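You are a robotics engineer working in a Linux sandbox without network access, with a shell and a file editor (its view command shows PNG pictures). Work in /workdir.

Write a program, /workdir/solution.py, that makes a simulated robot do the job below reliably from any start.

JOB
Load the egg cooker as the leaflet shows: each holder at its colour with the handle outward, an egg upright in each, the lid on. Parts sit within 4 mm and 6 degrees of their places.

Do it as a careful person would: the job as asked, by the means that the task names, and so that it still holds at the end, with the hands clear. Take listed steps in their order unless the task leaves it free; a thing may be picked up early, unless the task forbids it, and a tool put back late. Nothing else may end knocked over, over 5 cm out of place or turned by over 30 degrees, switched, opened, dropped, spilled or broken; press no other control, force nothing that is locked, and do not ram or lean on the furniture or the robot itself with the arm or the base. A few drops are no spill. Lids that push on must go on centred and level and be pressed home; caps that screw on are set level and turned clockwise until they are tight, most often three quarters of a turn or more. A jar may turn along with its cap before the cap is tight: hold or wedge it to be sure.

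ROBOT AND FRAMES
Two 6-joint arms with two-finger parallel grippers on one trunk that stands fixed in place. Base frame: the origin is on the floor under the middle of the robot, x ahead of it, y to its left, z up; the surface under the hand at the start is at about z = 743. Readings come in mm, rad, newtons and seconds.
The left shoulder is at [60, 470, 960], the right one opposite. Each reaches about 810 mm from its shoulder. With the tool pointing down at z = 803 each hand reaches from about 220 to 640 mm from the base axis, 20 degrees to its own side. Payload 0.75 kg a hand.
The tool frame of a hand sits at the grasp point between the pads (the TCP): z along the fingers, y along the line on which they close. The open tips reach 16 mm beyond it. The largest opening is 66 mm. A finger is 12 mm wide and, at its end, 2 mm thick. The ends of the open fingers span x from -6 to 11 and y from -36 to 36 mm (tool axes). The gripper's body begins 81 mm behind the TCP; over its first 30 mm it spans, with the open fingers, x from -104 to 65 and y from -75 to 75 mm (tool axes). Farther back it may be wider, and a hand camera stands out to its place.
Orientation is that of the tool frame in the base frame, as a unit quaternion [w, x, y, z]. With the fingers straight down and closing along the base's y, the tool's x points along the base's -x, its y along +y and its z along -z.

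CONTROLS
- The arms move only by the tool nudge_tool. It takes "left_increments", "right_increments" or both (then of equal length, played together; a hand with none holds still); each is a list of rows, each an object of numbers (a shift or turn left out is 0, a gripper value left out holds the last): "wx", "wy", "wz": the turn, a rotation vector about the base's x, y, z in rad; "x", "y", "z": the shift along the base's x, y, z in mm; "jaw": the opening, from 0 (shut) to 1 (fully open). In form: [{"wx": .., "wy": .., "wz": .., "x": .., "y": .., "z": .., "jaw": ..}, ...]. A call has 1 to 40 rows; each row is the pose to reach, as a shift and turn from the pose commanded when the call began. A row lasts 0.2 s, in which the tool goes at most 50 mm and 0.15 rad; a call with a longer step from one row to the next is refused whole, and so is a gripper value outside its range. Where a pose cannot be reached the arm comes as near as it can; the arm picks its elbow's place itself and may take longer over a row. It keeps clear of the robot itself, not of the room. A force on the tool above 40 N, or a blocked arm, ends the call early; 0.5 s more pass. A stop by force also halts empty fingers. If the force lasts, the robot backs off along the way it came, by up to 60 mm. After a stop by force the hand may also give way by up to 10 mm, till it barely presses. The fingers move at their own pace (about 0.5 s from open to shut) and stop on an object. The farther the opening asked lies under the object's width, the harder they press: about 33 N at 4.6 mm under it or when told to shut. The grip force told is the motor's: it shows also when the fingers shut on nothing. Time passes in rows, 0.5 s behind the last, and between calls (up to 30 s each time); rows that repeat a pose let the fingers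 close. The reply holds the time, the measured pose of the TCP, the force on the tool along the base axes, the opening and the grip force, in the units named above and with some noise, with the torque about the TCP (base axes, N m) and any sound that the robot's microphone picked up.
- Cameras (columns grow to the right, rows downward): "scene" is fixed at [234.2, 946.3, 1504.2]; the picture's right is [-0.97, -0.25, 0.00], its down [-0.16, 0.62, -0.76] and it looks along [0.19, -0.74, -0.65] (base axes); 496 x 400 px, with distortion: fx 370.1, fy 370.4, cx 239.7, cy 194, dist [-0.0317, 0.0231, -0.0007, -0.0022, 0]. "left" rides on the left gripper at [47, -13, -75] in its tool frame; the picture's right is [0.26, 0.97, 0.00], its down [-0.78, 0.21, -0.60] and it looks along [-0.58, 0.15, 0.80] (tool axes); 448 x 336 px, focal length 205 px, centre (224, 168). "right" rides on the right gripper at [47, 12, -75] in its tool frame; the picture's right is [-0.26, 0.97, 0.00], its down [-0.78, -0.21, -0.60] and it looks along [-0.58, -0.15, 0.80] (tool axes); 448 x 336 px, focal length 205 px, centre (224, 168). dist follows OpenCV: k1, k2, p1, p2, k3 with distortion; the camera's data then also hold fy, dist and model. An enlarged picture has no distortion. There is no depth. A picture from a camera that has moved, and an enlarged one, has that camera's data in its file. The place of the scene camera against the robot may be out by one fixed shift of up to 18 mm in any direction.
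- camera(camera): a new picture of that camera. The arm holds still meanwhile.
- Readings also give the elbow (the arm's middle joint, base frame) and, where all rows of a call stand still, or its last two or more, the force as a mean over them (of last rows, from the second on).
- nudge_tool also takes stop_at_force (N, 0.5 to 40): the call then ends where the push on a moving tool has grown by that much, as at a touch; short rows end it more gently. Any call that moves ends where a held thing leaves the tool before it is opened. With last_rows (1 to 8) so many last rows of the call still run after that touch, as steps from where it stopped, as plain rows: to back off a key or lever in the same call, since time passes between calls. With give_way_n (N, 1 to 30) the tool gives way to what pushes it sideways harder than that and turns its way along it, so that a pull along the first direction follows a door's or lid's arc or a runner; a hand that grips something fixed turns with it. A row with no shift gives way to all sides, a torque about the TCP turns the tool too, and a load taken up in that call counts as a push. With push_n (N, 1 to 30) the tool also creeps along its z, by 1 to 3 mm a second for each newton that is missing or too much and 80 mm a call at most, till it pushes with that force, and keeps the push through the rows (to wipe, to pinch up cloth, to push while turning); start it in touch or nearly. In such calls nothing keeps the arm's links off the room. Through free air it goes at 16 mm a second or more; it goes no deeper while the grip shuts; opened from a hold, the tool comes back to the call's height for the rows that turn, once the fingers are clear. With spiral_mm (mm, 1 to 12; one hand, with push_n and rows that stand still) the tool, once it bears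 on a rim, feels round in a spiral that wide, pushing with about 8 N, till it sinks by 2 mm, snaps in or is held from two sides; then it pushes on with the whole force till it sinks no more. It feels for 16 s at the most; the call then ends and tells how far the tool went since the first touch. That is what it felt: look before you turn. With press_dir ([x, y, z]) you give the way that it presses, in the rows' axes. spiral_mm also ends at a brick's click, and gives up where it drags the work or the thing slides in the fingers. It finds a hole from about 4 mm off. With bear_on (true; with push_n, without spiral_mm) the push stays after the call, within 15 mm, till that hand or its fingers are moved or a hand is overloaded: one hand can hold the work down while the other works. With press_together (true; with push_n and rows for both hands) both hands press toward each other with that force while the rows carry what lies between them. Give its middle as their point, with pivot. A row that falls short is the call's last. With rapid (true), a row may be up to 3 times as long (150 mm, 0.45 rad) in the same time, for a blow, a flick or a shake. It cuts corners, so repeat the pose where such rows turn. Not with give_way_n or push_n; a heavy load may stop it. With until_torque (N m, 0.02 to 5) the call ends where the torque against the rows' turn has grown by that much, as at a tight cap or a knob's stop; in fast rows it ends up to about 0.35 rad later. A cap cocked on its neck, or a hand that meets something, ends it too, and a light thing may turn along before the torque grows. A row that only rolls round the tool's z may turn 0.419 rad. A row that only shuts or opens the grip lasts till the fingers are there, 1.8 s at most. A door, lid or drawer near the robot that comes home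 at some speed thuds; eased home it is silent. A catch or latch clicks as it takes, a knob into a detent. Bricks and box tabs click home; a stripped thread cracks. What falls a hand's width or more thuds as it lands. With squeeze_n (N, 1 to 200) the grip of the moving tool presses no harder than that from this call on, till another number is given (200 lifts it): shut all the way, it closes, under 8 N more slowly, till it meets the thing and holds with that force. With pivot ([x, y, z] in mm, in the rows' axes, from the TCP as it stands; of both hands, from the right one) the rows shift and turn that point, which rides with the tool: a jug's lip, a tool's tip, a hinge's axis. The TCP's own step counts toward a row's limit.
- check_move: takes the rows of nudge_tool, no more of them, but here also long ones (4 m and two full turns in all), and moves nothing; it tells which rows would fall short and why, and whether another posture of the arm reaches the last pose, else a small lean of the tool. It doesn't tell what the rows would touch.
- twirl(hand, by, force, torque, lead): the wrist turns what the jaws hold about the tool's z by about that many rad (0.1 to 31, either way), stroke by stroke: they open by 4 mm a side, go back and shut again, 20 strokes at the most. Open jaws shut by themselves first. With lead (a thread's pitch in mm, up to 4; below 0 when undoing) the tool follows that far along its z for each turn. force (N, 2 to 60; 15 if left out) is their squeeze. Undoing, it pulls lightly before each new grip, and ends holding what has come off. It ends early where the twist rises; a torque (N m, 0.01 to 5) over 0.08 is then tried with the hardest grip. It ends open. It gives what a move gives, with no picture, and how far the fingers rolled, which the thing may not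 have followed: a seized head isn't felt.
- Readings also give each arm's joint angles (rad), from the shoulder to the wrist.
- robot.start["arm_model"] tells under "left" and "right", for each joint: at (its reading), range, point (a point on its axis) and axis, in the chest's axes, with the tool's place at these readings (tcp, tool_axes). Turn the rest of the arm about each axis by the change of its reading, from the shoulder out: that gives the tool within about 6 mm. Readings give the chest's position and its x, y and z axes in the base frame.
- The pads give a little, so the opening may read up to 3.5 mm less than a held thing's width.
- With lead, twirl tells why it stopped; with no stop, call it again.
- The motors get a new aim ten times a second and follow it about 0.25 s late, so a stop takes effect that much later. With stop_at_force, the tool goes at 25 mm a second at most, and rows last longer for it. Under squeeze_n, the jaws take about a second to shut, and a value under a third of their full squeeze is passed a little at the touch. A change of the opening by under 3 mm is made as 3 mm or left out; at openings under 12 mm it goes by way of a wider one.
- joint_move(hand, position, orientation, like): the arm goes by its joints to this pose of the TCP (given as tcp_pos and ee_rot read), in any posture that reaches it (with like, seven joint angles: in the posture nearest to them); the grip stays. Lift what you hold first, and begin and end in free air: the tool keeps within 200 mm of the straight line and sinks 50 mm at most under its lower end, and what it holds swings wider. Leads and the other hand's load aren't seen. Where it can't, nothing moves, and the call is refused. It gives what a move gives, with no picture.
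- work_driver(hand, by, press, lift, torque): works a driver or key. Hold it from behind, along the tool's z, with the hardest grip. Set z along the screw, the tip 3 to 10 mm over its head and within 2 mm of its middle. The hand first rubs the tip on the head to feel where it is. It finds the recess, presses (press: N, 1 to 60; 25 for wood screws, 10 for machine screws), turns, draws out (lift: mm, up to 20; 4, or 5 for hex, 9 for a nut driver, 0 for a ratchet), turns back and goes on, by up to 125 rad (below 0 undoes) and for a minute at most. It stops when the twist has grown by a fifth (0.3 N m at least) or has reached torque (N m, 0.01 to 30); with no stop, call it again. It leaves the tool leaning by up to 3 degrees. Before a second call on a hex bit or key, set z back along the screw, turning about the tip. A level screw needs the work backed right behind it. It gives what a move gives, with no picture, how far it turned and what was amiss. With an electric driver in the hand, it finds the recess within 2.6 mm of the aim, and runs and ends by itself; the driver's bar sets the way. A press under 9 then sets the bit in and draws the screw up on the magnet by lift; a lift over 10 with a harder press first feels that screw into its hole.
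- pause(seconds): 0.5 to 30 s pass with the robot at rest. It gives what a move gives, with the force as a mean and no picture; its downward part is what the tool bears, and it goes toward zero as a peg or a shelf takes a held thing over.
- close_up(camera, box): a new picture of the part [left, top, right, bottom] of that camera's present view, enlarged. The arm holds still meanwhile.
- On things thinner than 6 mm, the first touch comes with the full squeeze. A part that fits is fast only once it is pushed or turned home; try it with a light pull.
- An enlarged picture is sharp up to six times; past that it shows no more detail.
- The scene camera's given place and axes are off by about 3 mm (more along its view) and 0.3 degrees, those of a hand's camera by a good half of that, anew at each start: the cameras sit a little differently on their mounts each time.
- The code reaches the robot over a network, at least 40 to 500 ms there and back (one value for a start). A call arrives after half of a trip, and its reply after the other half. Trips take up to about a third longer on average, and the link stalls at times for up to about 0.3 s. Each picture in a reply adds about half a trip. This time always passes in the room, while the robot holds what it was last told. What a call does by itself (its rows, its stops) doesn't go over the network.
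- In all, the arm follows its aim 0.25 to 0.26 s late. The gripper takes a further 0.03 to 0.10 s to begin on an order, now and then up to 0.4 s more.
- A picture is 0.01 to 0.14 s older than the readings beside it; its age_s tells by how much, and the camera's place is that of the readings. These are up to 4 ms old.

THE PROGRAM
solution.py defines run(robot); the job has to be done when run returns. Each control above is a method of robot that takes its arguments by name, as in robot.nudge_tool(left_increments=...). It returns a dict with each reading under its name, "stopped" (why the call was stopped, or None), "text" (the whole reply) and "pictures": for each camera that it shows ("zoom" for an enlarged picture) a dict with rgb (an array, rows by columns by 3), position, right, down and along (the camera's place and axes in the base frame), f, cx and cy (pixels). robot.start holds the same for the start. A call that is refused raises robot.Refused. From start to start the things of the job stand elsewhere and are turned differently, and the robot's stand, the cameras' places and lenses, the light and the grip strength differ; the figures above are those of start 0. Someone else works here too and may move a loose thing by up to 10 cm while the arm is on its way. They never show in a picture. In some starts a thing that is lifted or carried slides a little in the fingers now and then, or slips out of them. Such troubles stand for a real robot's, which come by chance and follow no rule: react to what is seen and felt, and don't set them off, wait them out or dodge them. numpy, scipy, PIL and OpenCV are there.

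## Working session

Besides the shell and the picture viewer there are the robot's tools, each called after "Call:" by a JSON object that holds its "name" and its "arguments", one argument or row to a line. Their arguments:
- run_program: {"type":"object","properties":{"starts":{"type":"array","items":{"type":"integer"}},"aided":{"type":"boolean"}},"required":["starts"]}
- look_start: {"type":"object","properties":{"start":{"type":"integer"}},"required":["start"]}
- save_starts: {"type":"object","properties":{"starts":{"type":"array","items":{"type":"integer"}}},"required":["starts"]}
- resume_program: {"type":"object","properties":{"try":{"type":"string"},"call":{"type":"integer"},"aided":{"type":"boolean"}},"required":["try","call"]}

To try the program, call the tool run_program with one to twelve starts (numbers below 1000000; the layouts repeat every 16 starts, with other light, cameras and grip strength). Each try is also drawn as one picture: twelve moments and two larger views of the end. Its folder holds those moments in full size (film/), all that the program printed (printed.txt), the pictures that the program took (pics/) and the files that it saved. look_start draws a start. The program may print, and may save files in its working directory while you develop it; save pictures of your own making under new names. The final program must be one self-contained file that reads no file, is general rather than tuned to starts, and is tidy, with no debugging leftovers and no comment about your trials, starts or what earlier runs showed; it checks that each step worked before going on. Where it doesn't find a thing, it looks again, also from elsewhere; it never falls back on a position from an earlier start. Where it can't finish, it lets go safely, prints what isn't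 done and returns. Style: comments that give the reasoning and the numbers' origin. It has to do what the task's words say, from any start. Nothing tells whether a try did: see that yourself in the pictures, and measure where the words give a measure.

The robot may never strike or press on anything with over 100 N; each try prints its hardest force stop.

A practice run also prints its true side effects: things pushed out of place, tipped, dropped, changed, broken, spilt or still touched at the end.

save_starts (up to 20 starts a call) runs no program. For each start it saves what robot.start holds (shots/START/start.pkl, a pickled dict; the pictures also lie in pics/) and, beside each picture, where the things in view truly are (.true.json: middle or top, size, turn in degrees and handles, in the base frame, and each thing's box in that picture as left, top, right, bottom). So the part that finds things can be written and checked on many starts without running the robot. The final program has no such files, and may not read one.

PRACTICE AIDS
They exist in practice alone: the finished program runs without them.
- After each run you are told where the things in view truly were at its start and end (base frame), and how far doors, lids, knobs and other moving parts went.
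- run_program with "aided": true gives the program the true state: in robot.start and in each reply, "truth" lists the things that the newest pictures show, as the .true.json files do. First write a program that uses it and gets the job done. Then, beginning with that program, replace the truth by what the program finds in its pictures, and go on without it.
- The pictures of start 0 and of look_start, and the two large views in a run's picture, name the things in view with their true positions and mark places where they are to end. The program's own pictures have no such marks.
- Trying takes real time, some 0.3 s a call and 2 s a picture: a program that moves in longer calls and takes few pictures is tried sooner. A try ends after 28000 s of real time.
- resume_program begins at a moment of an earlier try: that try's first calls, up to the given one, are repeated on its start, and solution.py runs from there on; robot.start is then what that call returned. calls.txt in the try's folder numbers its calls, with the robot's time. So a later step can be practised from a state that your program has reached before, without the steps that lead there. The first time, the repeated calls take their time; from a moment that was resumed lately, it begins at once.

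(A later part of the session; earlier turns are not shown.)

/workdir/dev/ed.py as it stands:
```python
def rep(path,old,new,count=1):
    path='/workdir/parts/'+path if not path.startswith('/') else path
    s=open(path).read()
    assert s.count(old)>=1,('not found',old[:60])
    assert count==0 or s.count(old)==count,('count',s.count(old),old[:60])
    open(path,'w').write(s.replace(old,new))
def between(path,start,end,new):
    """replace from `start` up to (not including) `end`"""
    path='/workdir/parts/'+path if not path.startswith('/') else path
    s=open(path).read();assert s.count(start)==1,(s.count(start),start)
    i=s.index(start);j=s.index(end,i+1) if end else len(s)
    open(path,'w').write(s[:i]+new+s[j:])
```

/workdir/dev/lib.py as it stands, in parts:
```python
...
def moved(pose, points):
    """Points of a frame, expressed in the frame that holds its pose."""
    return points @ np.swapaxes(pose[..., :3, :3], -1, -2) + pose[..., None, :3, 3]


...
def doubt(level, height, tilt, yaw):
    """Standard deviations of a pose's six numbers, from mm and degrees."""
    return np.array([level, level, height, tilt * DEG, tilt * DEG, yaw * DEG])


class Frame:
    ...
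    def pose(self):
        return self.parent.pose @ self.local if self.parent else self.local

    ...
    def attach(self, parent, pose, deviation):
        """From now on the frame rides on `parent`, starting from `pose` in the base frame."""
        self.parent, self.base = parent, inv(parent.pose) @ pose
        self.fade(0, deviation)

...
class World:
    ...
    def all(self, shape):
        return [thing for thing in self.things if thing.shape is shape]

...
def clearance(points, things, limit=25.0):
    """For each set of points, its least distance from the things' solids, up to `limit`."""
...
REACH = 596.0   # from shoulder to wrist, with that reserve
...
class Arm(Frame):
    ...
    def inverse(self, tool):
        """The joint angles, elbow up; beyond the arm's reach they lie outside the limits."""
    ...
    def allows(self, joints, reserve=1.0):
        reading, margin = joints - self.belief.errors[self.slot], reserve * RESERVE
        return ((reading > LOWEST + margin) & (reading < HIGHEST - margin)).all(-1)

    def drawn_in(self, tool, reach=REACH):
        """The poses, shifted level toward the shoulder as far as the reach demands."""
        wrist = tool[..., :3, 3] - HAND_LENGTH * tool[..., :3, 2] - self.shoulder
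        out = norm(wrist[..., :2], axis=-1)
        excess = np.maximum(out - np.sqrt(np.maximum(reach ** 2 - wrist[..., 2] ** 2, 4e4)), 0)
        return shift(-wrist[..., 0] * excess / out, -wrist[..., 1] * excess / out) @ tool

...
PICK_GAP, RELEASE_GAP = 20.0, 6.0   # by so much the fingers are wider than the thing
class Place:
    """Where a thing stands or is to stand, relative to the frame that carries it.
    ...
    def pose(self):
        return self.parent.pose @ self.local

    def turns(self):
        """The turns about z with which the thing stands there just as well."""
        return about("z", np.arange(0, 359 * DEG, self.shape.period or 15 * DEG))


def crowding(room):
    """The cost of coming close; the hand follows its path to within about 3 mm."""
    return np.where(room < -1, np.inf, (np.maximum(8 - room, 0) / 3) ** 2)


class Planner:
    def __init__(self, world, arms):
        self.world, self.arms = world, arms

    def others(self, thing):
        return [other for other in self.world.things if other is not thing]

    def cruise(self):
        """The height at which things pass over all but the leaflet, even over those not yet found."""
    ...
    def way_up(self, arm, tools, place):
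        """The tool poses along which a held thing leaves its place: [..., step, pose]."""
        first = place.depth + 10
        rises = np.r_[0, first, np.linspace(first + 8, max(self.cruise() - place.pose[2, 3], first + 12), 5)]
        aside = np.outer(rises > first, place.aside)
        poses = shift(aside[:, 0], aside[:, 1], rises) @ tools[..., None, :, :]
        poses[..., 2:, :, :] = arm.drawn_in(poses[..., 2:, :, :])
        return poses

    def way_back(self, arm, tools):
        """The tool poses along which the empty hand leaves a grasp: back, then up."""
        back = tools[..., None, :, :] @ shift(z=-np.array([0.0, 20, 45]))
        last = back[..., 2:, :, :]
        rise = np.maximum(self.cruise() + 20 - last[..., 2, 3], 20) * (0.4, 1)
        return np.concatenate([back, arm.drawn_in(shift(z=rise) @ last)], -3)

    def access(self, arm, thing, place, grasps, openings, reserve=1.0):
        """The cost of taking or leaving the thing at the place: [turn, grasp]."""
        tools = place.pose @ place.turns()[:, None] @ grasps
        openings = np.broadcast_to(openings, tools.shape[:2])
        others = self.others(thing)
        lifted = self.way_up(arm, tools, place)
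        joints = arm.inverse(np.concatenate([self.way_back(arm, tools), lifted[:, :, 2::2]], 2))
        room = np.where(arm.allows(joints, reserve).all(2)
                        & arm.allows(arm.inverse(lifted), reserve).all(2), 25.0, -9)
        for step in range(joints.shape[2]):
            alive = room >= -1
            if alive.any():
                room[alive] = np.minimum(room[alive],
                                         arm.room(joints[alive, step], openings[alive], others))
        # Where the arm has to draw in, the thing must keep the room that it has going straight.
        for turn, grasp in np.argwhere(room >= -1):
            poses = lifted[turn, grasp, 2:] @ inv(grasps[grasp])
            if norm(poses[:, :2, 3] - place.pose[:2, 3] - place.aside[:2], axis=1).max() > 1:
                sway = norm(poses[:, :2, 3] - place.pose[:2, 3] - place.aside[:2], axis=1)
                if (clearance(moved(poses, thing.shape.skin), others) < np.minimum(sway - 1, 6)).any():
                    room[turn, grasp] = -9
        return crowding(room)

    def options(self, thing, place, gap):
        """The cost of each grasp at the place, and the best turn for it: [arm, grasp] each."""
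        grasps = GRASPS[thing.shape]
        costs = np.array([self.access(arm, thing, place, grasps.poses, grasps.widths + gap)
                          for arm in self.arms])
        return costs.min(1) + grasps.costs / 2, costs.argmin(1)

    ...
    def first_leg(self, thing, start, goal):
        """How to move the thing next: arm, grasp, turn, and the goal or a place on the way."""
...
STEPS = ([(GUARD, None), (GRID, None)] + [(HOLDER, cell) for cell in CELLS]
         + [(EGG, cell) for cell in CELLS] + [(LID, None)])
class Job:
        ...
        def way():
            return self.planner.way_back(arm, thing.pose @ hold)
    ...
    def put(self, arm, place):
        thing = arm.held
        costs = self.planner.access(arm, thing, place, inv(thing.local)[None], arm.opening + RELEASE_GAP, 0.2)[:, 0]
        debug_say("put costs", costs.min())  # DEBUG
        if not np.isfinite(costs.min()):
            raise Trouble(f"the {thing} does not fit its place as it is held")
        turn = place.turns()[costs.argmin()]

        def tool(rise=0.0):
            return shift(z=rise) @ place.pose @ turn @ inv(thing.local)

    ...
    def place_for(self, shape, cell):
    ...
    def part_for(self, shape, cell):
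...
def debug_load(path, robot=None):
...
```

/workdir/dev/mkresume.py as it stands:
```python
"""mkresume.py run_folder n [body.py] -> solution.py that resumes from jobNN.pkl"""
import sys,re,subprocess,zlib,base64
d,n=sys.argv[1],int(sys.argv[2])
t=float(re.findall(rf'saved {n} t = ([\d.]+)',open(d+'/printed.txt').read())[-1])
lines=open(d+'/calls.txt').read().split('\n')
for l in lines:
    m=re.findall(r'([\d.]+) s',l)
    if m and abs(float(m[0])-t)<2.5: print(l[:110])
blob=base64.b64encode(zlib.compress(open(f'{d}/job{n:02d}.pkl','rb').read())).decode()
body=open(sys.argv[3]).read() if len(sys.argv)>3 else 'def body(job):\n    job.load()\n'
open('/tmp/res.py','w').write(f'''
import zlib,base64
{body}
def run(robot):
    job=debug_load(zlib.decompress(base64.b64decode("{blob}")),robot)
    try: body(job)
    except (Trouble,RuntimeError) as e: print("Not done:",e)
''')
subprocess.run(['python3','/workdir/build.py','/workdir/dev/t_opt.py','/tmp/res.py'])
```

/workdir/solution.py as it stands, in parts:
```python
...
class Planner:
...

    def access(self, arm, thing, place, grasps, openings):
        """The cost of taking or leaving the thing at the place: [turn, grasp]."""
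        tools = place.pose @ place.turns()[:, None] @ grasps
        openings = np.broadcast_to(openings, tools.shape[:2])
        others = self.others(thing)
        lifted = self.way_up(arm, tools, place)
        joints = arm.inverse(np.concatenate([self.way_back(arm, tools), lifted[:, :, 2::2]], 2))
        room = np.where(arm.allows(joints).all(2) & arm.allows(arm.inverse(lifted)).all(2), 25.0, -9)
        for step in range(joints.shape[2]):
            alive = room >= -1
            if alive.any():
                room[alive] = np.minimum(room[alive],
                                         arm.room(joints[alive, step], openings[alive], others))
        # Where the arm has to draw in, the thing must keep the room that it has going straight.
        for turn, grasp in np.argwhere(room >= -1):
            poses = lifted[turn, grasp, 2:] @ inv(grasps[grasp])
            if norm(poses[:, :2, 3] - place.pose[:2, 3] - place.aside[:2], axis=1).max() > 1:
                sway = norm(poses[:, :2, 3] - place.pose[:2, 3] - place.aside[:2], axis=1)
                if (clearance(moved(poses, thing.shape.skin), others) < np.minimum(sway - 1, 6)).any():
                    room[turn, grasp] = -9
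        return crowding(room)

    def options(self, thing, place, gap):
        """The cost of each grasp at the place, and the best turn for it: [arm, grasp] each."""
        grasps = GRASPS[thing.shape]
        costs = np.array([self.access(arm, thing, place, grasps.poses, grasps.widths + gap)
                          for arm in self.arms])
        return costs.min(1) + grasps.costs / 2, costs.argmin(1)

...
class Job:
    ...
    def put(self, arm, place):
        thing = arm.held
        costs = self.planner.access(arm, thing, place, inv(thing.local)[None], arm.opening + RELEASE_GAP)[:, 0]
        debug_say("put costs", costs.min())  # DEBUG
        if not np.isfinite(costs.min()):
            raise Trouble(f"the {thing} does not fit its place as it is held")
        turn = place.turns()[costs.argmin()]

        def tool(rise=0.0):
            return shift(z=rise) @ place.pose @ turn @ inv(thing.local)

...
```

```bash
cd /workdir && export OMP_NUM_THREADS=1 && python3 - <<'EOF'
import sys;sys.path.insert(0,'dev')
from ed import *
rep('6_plan.py','''        poses[..., 2:, :, :] = arm.drawn_in(poses[..., 2:, :, :])
''','''        poses[..., 2:, :, :] = arm.drawn_in(poses[..., 2:, :, :], REACH + (4 if arm.held else 0))
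''')
between('6_plan.py','def crowding(','class Planner','')
between('6_plan.py','    def access(','    def options(','''    def access(self, arm, thing, place, grasps, openings):
        """The cost of taking or leaving the thing at the place: [turn, grasp].

        Once the thing is in the hand, the reserves that the plan kept may be used up.
        """
        reserve, least = (0.2, -4) if arm.held else (1, 0)
        tools = place.pose @ place.turns()[:, None] @ grasps
        openings = np.broadcast_to(openings, tools.shape[:2])
        others, lifted = self.others(thing), self.way_up(arm, tools, place)
        joints = arm.inverse(np.concatenate([self.way_back(arm, tools), lifted[:, :, 1::2]], 2))
        room = np.where(arm.allows(joints, reserve).all(2)
                        & arm.allows(arm.inverse(lifted), reserve).all(2), 25.0, -np.inf)
        for step in range(joints.shape[2]):
            alive = room > least
            if alive.any():
                room[alive] = np.minimum(room[alive],
                                         arm.room(joints[alive, step], openings[alive], others))
        # Where the arm has to draw in as it lifts, the thing needs room beside its straight way.
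        poses = lifted[:, :, 2:] @ inv(grasps)[:, None]
        sway = norm(poses[..., :2, 3] - place.pose[:2, 3] - place.aside[:2], axis=-1)
        check = (sway > 1) & (room > least)[..., None]
        if check.any():
            check[check] = clearance(moved(poses[check], thing.shape.skin), others) < 6 + least
            room[check.any(2)] = -np.inf
        # The hand follows its path to within about 3 mm, so coming closer than 8 mm has a cost.
        return np.where(room > least, (np.maximum(8 - room, 0) / 3) ** 2, np.inf)

''')
rep('7_job.py','arm.opening + RELEASE_GAP, 0.2)[:, 0]','arm.opening + RELEASE_GAP)[:, 0]')
EOF
python3 dev/mkresume.py runs/015_start1 5; cd dev; cat > off5.py <<'EOF'
from lib import *
job=debug_load('../runs/015_start1/job05.pkl');pl=job.planner
for step in STEPS[5:]:
    th=job.part_for(*step);goal=job.place_for(*step)
    start=Place(th.shape,job.world.table,inv(job.world.table.pose)@th.pose)
    print(step[1],end=' ')
    try: arm,g,turn,t=pl.first_leg(th,start,goal)
    except Trouble as e: print(e)
    th.attach(goal.parent,goal.pose,doubt(1,1,1,1));job.loaded[step]=th
EOF
python3 off5.py
```

```text
1595 lines
291 508.9 s nudge_tool
292 510.7 s nudge_tool
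293 510.8 s camera
294 511.3 s camera
(70, -1) [0s] plan green holder take [4. 0.] leave [0.  0.3] direct [5.7 0.6] -> right 0.6 goal tilt 30 w 12.0
(0, -1) [1s] plan yellow holder take [0.1 0. ] leave [0.  0.7] direct [0.1 1.3] -> left 0.1 goal tilt 15 w 12.0
(-70, -1) [1s] plan red holder take [inf 0.4] leave [ 0. inf] direct [inf inf] -> right 3.2 [305.    0.  730.4] tilt 20 w 18.0
(70, 1) [2s] plan egg take [inf  0.] leave [6.4 inf] direct [inf inf] -> right 9.4 [320.    0.  730.4] tilt 0 w 43.0
(0, 1) [3s] plan egg take [inf  0.] leave [0.7 inf] direct [inf inf] -> right 3.2 [320.    0.  730.4] tilt 0 w 43.0
(-70, 1) [4s] plan egg take [inf  0.] leave [6.6 inf] direct [inf inf] -> right 9.4 [320.    0.  730.4] tilt 0 w 43.0
(70, -1) [5s] plan egg take [inf 0.4] leave [6.4 inf] direct [inf inf] -> right 9.9 [320.    0.  730.4] tilt 16 w 43.0
(0, -1) [6s] plan egg take [inf 1.3] leave [0.9 inf] direct [inf inf] -> right 5.0 [320.    0.  730.4] tilt 32 w 43.0
(-70, -1) [7s] plan egg take [inf 1.2] leave [6.7 inf] direct [inf inf] -> right 10.9 [320.    0.  730.4] tilt 32 w 43.0
None [7s] plan lid take [0.1 inf] leave [0.1 1. ] direct [0.2 inf] -> left 0.2 goal tilt 20 w 22
```

Call:
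{"name": "resume_program", "arguments": {
  "try": "015_start1",
  "call": 292,
  "aided": true
}}

```text
start 1: the program ran to its end; ended at 1532 s after 654 calls; force stops 0; side effects: none; picture: runs/016_start1/film.png
truly, at the start (base frame, mm): element guard middle [301.0, 368.0, 748.0], turned 134.0 degrees; holder grid middle [568.0, 422.0, 757.0], turned 104.0 degrees; red egg holder middle [676.0, -178.0, 788.0], turned 98.0 degrees; brown egg middle [593.0, -279.0, 765.0], turned -79.0 degrees; yellow egg holder middle [412.0, -63.0, 788.0], turned 84.0 degrees; brown egg middle [605.0, -344.0, 765.0], turned -79.0 degrees; green egg holder middle [527.0, -121.0, 788.0], turned 105.0 degrees; brown egg middle [657.0, -266.0, 765.0], turned -79.0 degrees; blue egg holder middle [461.0, -259.0, 788.0], turned -79.0 degrees; brown egg middle [599.0, -434.0, 759.0], turned -138.0 degrees; white egg holder middle [600.0, -62.0, 788.0], turned -101.0 degrees; brown egg middle [722.0, -253.0, 765.0], turned -79.0 degrees; black egg holder middle [327.0, -150.0, 788.0], turned 52.0 degrees; brown egg middle [735.0, -318.0, 765.0], turned -79.0 degrees; cooker lid middle [314.0, 619.0, 747.0], turned -9.0 degrees
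truly, at the end (base frame, mm): holder grid middle [484.0, 123.0, 799.0], turned -77.0 degrees; red egg holder middle [426.0, 181.0, 830.0], turned 103.0 degrees; brown egg middle [506.0, 200.0, 807.0], turned -16.0 degrees; yellow egg holder middle [441.0, 113.0, 830.0], turned 102.0 degrees; brown egg middle [522.0, 133.0, 807.0], turned 38.0 degrees; green egg holder middle [457.0, 46.0, 830.0], turned 103.0 degrees; brown egg middle [461.0, 47.0, 807.0], turned 147.0 degrees; blue egg holder middle [511.0, 201.0, 830.0], turned -75.0 degrees; brown egg middle [538.0, 63.0, 807.0], turned -158.0 degrees; white egg holder middle [526.0, 134.0, 830.0], turned -77.0 degrees; brown egg middle [260.0, -7.0, 752.0], turned -22.0 degrees; black egg holder middle [543.0, 64.0, 830.0], turned -77.0 degrees; brown egg middle [451.0, 115.0, 814.0], turned 139.0 degrees; cooker lid middle [314.0, 619.0, 747.0], turned -9.0 degrees
ght ['egg']
   fit#201 right egg: q=0.75 hits=48 step=[ 0.   0.  -0.7] [-0.  -0.  -2.5] s=0
[76s] plan egg take [0. 0.] leave [6.9 inf] direct [7.1 inf] -> left 7.1 goal tilt 18 w 43.0
   fit#202 left egg: q=0.56 hits=36 step=[0.6 1.3 0.4] [-0.   0.  -0.7] s=2
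   fit#203 left egg: q=0.41 hits=26 step=[ 0.1  0.5 -0.4] [-0.  -0.  -0.1] s=1
   fit#204 left egg: q=0.48 hits=31 step=[-3.1 -6.9 -0.4] [ 0.  -0.  -2.5] s=2
[76s] forget egg [259.8  -4.8 731.4]
Trying again: the egg is no longer where it was
   fit#205 scene cooker: q=0.92 hits=348 step=[ 0.1 -0.1  0.1] [-0.1 -0.  -0. ] s=0
   fit#206 scene leaflet: q=0.89 hits=150 step=[ 0.1 -0.1  0.2] [0.1 0.1 0. ] s=1
   fit#207 scene lid: q=0.97 hits=193 step=[0.  1.6 0.7] [-0.4 -0.  -0. ] s=9
   fit#208 scene egg board: q=0.98 hits=196 step=[-0.1  0.2  0.2] [-0.1  0.   0. ] s=1
   fit#209 scene egg: q=0.91 hits=42 step=[-1.7 -0.6  1.6] [-0.1 -0.4 -0. ] s=0
   fit#210 scene egg: q=0.95 hits=41 step=[-1.   1.   1.2] [-0.1 -0.   0. ] s=0
   fit#211 scene blue holder: q=0.88 hits=78 step=[ 1.8 -1.3  1.7] [ 0.1 -0.1  0. ] s=1
   fit#212 scene white holder: q=0.88 hits=57 step=[-2.5  1.7 -2.5] [-0. -0. -0.] s=1
   fit#213 scene egg: q=0.76 hits=26 step=[ 0.6  2.1 -2. ] [ 0.   0.  -0.9] s=0
[81s] plan egg take [0. 0.] leave [6.9 inf] direct [7.1 inf] -> left 7.1 goal tilt 18 w 43.0
   fit#214 left egg: q=0.39 hits=25 step=[-1.1 -0.4  0.8] [ 0. -0.  2.] s=3
   fit#215 left egg: q=0.64 hits=41 step=[2.  8.9 0.1] [-0.   0.   0.6] s=2
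   fit#216 left egg: q=0.39 hits=25 step=[ 0.3  1.  -0.3] [-0.   0.   1.7] s=2
   fit#217 left egg: q=0.38 hits=24 step=[ 0.5  1.4 -0.1] [-0.  -0.   1.8] s=0
[81s] forget egg [260.8  -3.5 731.4]
Trying again: the egg is no longer where it was
   fit#218 scene cooker: q=0.92 hits=349 step=[ 0.1 -0.1  0.1] [-0.1 -0.  -0. ] s=0
   fit#219 scene leaflet: q=0.89 hits=149 step=[ 0.1 -0.1  0.2] [ 0.1  0.1 -0. ] s=1
   fit#220 scene lid: q=0.97 hits=192 step=[0.  1.6 0.7] [-0.4 -0.  -0. ] s=8
   fit#221 scene egg board: q=0.98 hits=195 step=[-0.1  0.1  0.2] [-0.1  0.  -0. ] s=0
   fit#222 scene egg: q=0.89 hits=41 step=[-1.9 -0.6  1.7] [-0.1 -0.3 -0.1] s=0
   fit#223 scene egg: q=0.93 hits=40 step=[-0.9  1.   1.2] [-0.1 -0.   0. ] s=0
   fit#224 scene blue holder: q=0.88 hits=78 step=[ 1.9 -1.3  1.8] [ 0.1 -0.1  0. ] s=1
   fit#225 scene white holder: q=0.88 hits=57 step=[-2.4  1.6 -2.4] [-0. -0. -0.] s=0
   fit#226 scene egg: q=0.69 hits=24 step=[ 0.2  0.4 -0.6] [0.  0.  1.4] s=0
Not done: gave up
```

```bash
cd /workdir && ls && wc -l parts/* && cat parts/1_geometry.py parts/2_shapes.py
```

```text
build.py
dev
mont.py
parts
pics
runs
shots
solution.py
start0
v
   86 parts/1_geometry.py
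  262 parts/2_shapes.py
  186 parts/3_vision.py
  256 parts/4_belief.py
  221 parts/5_arm.py
  202 parts/6_plan.py
  290 parts/7_job.py
   81 parts/debug.py
 1584 total
"""Load the egg cooker in the leaflet's order: guard, grid, six holders, six eggs, lid.

Every part is an edge model that is fitted to enlarged pictures.  All fits feed one Kalman
filter, which also learns the errors of the arms and cameras.  Most places lie beyond the reach
of a hand that points straight down, so grasps and paths are searched for against solid models.
Units: mm, rad, N.  A pose is a 4 x 4 matrix; most functions also take stacks of them.
"""
import itertools

import cv2
import numpy as np
from numpy.linalg import inv, norm
from scipy.spatial.transform import Rotation

DEG = np.pi / 180
SIDES = (-1, 1)


class Trouble(Exception):
    """A step did not go as planned; the message tells what was seen or felt."""


# ------------------------------------------------------------------------------------ geometry

def twist(step):
    """The pose for a shift and a rotation vector, given as six numbers."""
    step = np.asarray(step, float)
    rows = step.reshape(-1, 6)
    poses = np.tile(np.eye(4), (len(rows), 1, 1))
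    poses[:, :3, :3] = Rotation.from_rotvec(rows[:, 3:]).as_matrix()
    poses[:, :3, 3] = rows[:, :3]
    return poses.reshape(step.shape[:-1] + (4, 4))


def untwist(pose):
    return np.concatenate([pose[..., :3, 3],
                           Rotation.from_matrix(pose[..., :3, :3]).as_rotvec()], -1)


def shift(x=0.0, y=0.0, z=0.0):
    offset = np.stack(np.broadcast_arrays(x, y, z), -1)
    poses = np.tile(np.eye(4), offset.shape[:-1] + (1, 1))
    poses[..., :3, 3] = offset
    return poses


def about(axis, angle):
    """The pose turned by `angle` about the axis "x", "y" or "z"."""
    i, j = {"x": (1, 2), "y": (2, 0), "z": (0, 1)}[axis]
    poses = np.tile(np.eye(4), np.shape(angle) + (1, 1))
    poses[..., i, i] = poses[..., j, j] = np.cos(angle)
    poses[..., j, i] = np.sin(angle)
    poses[..., i, j] = -np.sin(angle)
    return poses


def flat(x, y, z, yaw):
    return shift(x, y, z) @ about("z", yaw)


def moved(pose, points):
    """Points of a frame, expressed in the frame that holds its pose."""
    return points @ np.swapaxes(pose[..., :3, :3], -1, -2) + pose[..., None, :3, 3]


def unit(vectors):
    return vectors / (norm(vectors, axis=-1, keepdims=True) + 1e-12)


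def yaw_of(pose):
    return np.arctan2(pose[..., 1, 0], pose[..., 0, 0])


def tilt_of(pose):
    return np.arccos(np.clip(pose[..., 2, 2], -1, 1))


def wrapped(angle, period=2 * np.pi):
    return (angle + period / 2) % period - period / 2


def lattice(*axes):
    """All combinations of the axes' values, one to a row."""
    return np.stack(np.meshgrid(*axes, indexing="ij"), -1).reshape(-1, len(axes))


# -------------------------------------------------------------------------------------- shapes
# An edge sample is nine numbers: its place, its direction and the way to its brighter side
# (zero where that depends on the light).  All sizes were measured in enlarged pictures.

def line(start, end, count, bright=(0, 0, 0)):
    start, end = np.array(start, float), np.array(end, float)
    places = start + np.outer((np.arange(count) + 0.5) / count, end - start)
    return np.c_[places, np.tile(np.r_[unit(end - start), bright], (count, 1))]


def rectangle(x, y, z, half_x, half_y, spacing, inside=0):
    """A level rectangle; `inside` is 1 if it is brighter than what surrounds it, -1 if darker."""
    count_x, count_y = (max(1, round(2 * half / spacing)) for half in (half_x, half_y))
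    edges = []
    for side in SIDES:
        at_x, at_y = x + side * half_x, y + side * half_y
        edges += [line((x - half_x, at_y, z), (x + half_x, at_y, z), count_x,
                       (0, -side * inside, 0)),
                  line((at_x, y - half_y, z), (at_x, y + half_y, z), count_y,
                       (-side * inside, 0, 0))]
    return np.vstack(edges)


def circle(x, y, z, radius, count, inside=0):
    angle = (np.arange(count) + 0.5) * 2 * np.pi / count
    out = np.c_[np.cos(angle), np.sin(angle), np.zeros(count)]
    return np.c_[(x, y, z) + radius * out, np.cross((0, 0, 1), out), -inside * out]


def box(x, y, half_x, half_y, bottom, top):
    return x - half_x, y - half_y, bottom, x + half_x, y + half_y, top


def box_skin(corners, spacing):
    """Points that cover the surface of a box."""
    low, high = np.array(corners[:3], float), np.array(corners[3:], float)
    points = lattice(*(np.linspace(a, b, int(np.ceil((b - a) / spacing)) + 1)
                       for a, b in zip(low, high)))
    return points[(np.isclose(points, low) | np.isclose(points, high)).any(1)]


def turned_body(radii, heights):
    """The farthest point in given directions of a convex body that is round about z."""
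    def farthest(directions):
        level = norm(directions[:, :2], axis=1)
        best = (np.outer(level, radii) + np.outer(directions[:, 2], heights)).argmax(1)
        return np.c_[unit(directions[:, :2]) * np.take(radii, best)[:, None],
                     np.take(heights, best)]
    return farthest


def silhouette(farthest, count, eye):
    """Evenly spread edge samples on the outline of a convex body as seen from `eye`."""
    sight = unit(farthest(np.array([[1.0, 1, 1], [-1, -1, -1]])).mean(0) - eye)
    across = unit(np.cross(sight, np.eye(3)[np.abs(sight).argmin()]))
    angle = np.arange(48) * 2 * np.pi / 48
    fan = np.outer(np.cos(angle), across) + np.outer(np.sin(angle), np.cross(sight, across))
    normals = fan
    for _ in range(2):  # in perspective the grazing rays spread, and the normals lean with them
        rays = farthest(normals) - eye
        normals = unit(fan - np.outer((rays * fan).sum(1) / (rays @ sight), sight))
    corners = farthest(normals)
    chords = np.roll(corners, -1, 0) - corners
    lengths = norm(np.cross(chords, sight), axis=1) + 1e-9
    run = np.r_[0, np.cumsum(lengths)]
    wanted = (np.arange(count) + 0.5) / count * run[-1]
    index = np.searchsorted(run, wanted) - 1
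    places = corners[index] + chords[index] * ((wanted - run[index]) / lengths[index])[:, None]
    along = unit(np.cross((normals + np.roll(normals, -1, 0))[index], places - eye))
    return np.c_[places, along, np.zeros((count, 3))]


class Shape:
    """What a kind of thing looks like (edges, one curved body) and fills (boxes, balls)."""

    def __init__(self, edges=(), boxes=(), balls=(), curved=None, period=2 * np.pi, clear=False):
        self.edges = np.vstack(list(edges) + [np.zeros((0, 9))])
        self.boxes = np.array(boxes, float).reshape(-1, 6)
        self.balls = np.array(balls, float).reshape(-1, 4)
        self.curved = curved    # its farthest-point function and its number of samples
        self.period = period    # the turn about z after which it looks the same; 0 if round
        self.clear = clear      # whether it hides none of its own edges
        directions = unit(box_skin((-1, -1, -1, 1, 1, 1), 0.7))
        self.skin = np.vstack([box_skin(corners, 13) for corners in self.boxes]
                              + [ball[:3] + ball[3] * directions for ball in self.balls])
        self.low, self.high = self.skin.min(0), self.skin.max(0)
        self.corners = lattice(*zip(self.low, self.high))
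        self.radius = norm(self.skin[:, :2], axis=1).max()

    def seen_from(self, eye, stride=1):
        """The edge samples that the shape itself does not hide."""
        edges = self.edges[::stride]
        if not self.clear:
            edges = edges[~self.hides(edges[:, :3], eye, -0.15)]
        return np.vstack([edges, silhouette(*self.curved, eye)[::stride]]) if self.curved else edges

    def hides(self, points, eye, grown):
        """Whether the shape, grown by so much, lies between each point and the eye."""
        rays = (eye - points)[:, None] + 1e-9
        near = (self.boxes[:, :3] - grown - points[:, None]) / rays
        far = (self.boxes[:, 3:] + grown - points[:, None]) / rays
        enter, leave = np.minimum(near, far).max(2), np.maximum(near, far).min(2)
        to_ball = self.balls[:, :3] - points[:, None]
        share = np.clip((to_ball * rays).sum(2) / (rays * rays).sum(2), 0, 1)
        miss = norm(to_ball - share[..., None] * rays, axis=2)
        return (((enter < leave) & (leave > 0) & (enter < 1)).any(1)
                | (miss < self.balls[:, 3] + grown).any(1))

    def distance(self, points):
        """How far each point is from the solid; below zero inside it."""
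        nearest = np.full(len(points), np.inf, np.float32)
        columns = np.ascontiguousarray(points.T, np.float32)
        for corners in self.boxes.astype(np.float32):
            gap = np.maximum(corners[:3, None] - columns, columns - corners[3:, None])
            nearest = np.minimum(nearest, norm(np.maximum(gap, 0), axis=0)
                                 + np.minimum(gap.max(0), 0))
        for ball in self.balls.astype(np.float32):
            nearest = np.minimum(nearest, norm(columns - ball[:3, None], axis=0) - ball[3])
        return nearest


# Each shape has its origin in the middle of its underside.  The cooker's x runs along it and its
# y away from the side with the label.
RIM, FLOOR = 110.0, 30.0    # the cooker's rim and the floor of its 204 x 142 mm well
GUARD_PLATE = 12.0          # top of the guard's plate, on which the grid and the holders stand
GRID_WALL = 22.0
RING = 21.0                 # top of a holder's ring plate
KNOB = np.array([0, 29, 101.0])   # middle of a holder's 18 x 12 x 26 mm handle
EGG_IN_RING, EGG_IN_BOARD = 7.4, 6.0    # height of an egg's underside there
EGG_WAIST = 24.5            # height of an egg's widest part
LID_RIB = 5.0               # the ribs under the lid sink so far into the well
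COLUMNS, ROW = (70, 0, -70), 39     # the cells, in the leaflet's order of columns
MARK_ROW = 82.5             # the colour marks on the rim


def fin_edges(bottom, top):
    """The 44 x 4 mm fin by which the guard and the grid are carried."""
    return [rectangle(0, 0, top, 22, 2, 5)] + [line((x, y, bottom), (x, y, top), 3)
                                               for x in (-22, 22) for y in (-2, 2)]


def cooker_shape():
    edges = [rectangle(0, 0, RIM, 102, 71, 4, -1), rectangle(0, 0, RIM - 2, 119.8, 91.7, 12),
             rectangle(0, 0, 0, 120, 92, 16)]
    edges += [rectangle(x, side * MARK_ROW, RIM + 0.5, 16, 5.5, 4.5)
              for x in COLUMNS for side in SIDES]
    edges += [line((-100, -92.5, z), (100, -92.5, z), 16) for z in (35.4, 85)]   # the label
    edges += [line((x, -92.5, 35.4), (x, -92.5, 85), 6) for x in (-100, 100)]
    walls = []
    for side in SIDES:   # the upper outer edges are rounded, hence the narrower top layer
        walls += [box(0, side * 81.5, 120, 10.5, 0, RIM - 2), box(side * 111, 0, 9, 71, 0, RIM - 2),
                  box(0, side * 80, 117, 9, RIM - 3, RIM),
                  box(side * 109.5, 0, 7.5, 71, RIM - 3, RIM)]
    return Shape(edges, walls + [box(0, 0, 102, 71, 0, FLOOR), box(0, 0, 144, 12, 0, 5)])


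def guard_shape():
    holes = [circle(9.79 * i, 9.55 * j, GUARD_PLATE, 2.7, 4, -1)
             for i in range(-9, 10, 3) for j in (-6, -4, -2, 2, 4, 6)]
    feet = [box(90 * i, 57 * j, 5, 5, 0, GUARD_PLATE - 2) for i in SIDES for j in SIDES]
    return Shape([rectangle(0, 0, GUARD_PLATE, 100, 69, 4)] + holes + fin_edges(GUARD_PLATE, 34),
                 [box(0, 0, 100, 69, GUARD_PLATE - 2, GUARD_PLATE),
                  box(0, 0, 22, 2, GUARD_PLATE, 34)] + feet, period=np.pi)


def grid_shape():
    edges = fin_edges(27, 52) + [rectangle(0, 0, 27, 28, 12, 8)]
    walls = [box(0, 0, 22, 2, 27, 52), box(0, 0, 28, 12, 24, 27)]
    for y in (-ROW, ROW):
        edges += [rectangle(0, y, GRID_WALL, 99.5, 29.5, 6), rectangle(0, y, 0, 99.5, 29.5, 8, -1)]
        walls += [box(0, y + side * 28.25, 99.5, 1.25, 0, GRID_WALL) for side in SIDES]
        for x in COLUMNS:
            edges += [rectangle(x, y, GRID_WALL, 27, 27, 9, -1), rectangle(x, y, 0, 27, 27, 9, 1)]
            walls += [box(x + side * 28.25, y, 1.25, 27, 0, GRID_WALL) for side in SIDES]
    return Shape(edges, walls, period=np.pi)


def holder_shape():
    edges = [rectangle(0, 0, RING, 25, 25, 4), rectangle(0, 0, 3, 25, 25, 7),
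             circle(0, 0, RING, 19.5, 28)]
    edges += [line((side * 6, 24, 24), (side * 6, 24, 86), 14) for side in SIDES]
    solids = [box(0, 0, 25, 25, 0, 3), box(0, 0, 25, 25, RING - 2, RING),
              box(0, 24, 5.6, 1, 3, 88), box(0, KNOB[1], 9, 6, 88, 114)]
    return Shape(edges, solids,
                 curved=(lambda way: KNOB + np.sign(way) * (6, 3, 10) + 3 * unit(way), 36))


def egg_shape():
    angle = np.linspace(0, np.pi, 120)
    radii = 21.37 * np.abs(np.sin(angle)) ** 1.07 * (1 + 0.15 * np.cos(angle))
    balls = [(0, 0, 20, 19.8), (0, 0, 25, 21.5), (0, 0, 34, 19), (0, 0, 43, 13.7)]
    return Shape(balls=balls, curved=(turned_body(radii, 28.5 * (1 - np.cos(angle))), 64),
                 period=0)


def lid_shape():
    edges = [rectangle(0, 0, 7.5, 114, 58, 6)]
    edges += [rectangle(side * 97.5, 0, LID_RIB, 3, 50, 8, 1) for side in SIDES]
    solids = [box(0, 0, 114, 58, LID_RIB, 9), box(0, 0, 9, 9, 9, 32)]
    solids += [box(side * 97.5, 0, 2.5, 50, 0, LID_RIB) for side in SIDES]
    knob = turned_body((8.5, 10.2, 10.9, 10.9, 10.2, 8.5), (20, 20.7, 22.4, 29.6, 31.3, 32))
    return Shape(edges, solids, curved=(knob, 32), period=np.pi, clear=True)


def board_shape():
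    holes = [circle(x, y, 20, 18, 8) for x in (-33, 33) for y in (-66, 0, 66)]
    return Shape([rectangle(0, 0, 20, 66, 100, 6), rectangle(0, 0, 0, 66, 100, 8)] + holes,
                 [box(0, 0, 66, 100, 0, 20)], period=np.pi)


def leaflet_shape():
    """A 420 x 302 mm card that leans back by 30 degrees, with the frames round its drawings."""
    def at(x, up):
        return x, up * np.sin(30 * DEG), up * np.cos(30 * DEG)
    edges = [line(at(-201, up), at(201, up), 20) for up in (0, 96, 184, 272, 302)]
    edges += [line(at(x, 8), at(x, 272), 16) for x in (-210, 0, 210)]
    edges += [line(at(x, 96), at(x, 272), 10) for x in (-100.5, 100.5)]
    steps = [(-210, at(0, up + 20)[1], at(0, up)[2], 210, 170, at(0, up + 20)[2])
             for up in range(0, 300, 20)]
    return Shape(edges, steps, clear=True)


COOKER, GUARD, GRID, HOLDER = cooker_shape(), guard_shape(), grid_shape(), holder_shape()
EGG, LID, BOARD, LEAFLET = egg_shape(), lid_shape(), board_shape(), leaflet_shape()
NAMES = {COOKER: "cooker", LEAFLET: "leaflet", GUARD: "element guard", GRID: "holder grid",
         LID: "lid", BOARD: "egg board", HOLDER: "holder", EGG: "egg"}
# The plate that carries the robot's shoulders, in the base frame.  It overhangs the table.
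PEDESTAL = Shape(boxes=[(120, -605, 775, 180, 605, 835)])

# A finger in cross-sections: tool z, its x from and to, and its inner and outer face counted from
# half the opening.  The inner faces lean, so flat things are held by the very tips.
FINGER = np.array([(16, -3, 9, 0, 2), (0, -8, 12, 1.2, 8), (-15, -14, 15, 2.3, 14),
                   (-30, -19, 18, 3.4, 21), (-38, -22, 21, 4, 23.5), (-47, -25, 27, 4.7, 25.5),
                   (-57, -28, 28, 5.5, 26.5), (-66, -21, 21, 6, 26.5), (-73, -21, 21, 6.5, 26.5)])
TIP = np.array([3.0, 0, 16])    # midway between the finger tips, in the tool frame
# The rest of the hand: rail, its top plate, hand camera, the housing opposite, neck and wrist.
HAND = np.vstack([box_skin(box(0, 0, 19, 77, -100, -73), 14),
                  box_skin(box(0, 0, 34, 45, -104, -95), 18),
                  box_skin(box(52, 0, 13, 26, -96, -74), 13),
                  box_skin(box(-88, 0, 27, 27, -138, -93), 15),
                  box_skin(box(-14, 0, 28, 20, -135, -88), 24),
                  box_skin(box(0, 0, 30, 30, -225, -135), 30)])


def finger_sections(opening, heights):
    """Points round both fingers at the given tool heights: [finger, height, point, xyz]."""
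    low, high, inner, outer = (np.interp(-heights, -FINGER[:, 0], column)
                               for column in FINGER.T[1:])
    ring = [np.c_[low + (high - low) * share, face + opening / 2, heights]
            for face in (inner, outer) for share in (0, 1 / 3, 2 / 3, 1)]
    return np.stack(ring, 1) * np.array([[1, -1, 1], [1, 1, 1]])[:, None, None]


FINGERS = finger_sections(0, np.array([16, 10, 4, -3, -10, -17, -24, -31, -39, -48, -57, -66]))


def hand_skin(opening):
    """Points that cover the fingers and the hand, for one opening or for many."""
    spread = np.outer(np.repeat([-0.5, 0.5, 0], [FINGERS[0].size // 3] * 2 + [len(HAND)]), (0, 1, 0))
    return np.vstack([FINGERS.reshape(-1, 3), HAND]) + np.multiply.outer(opening, spread)
```

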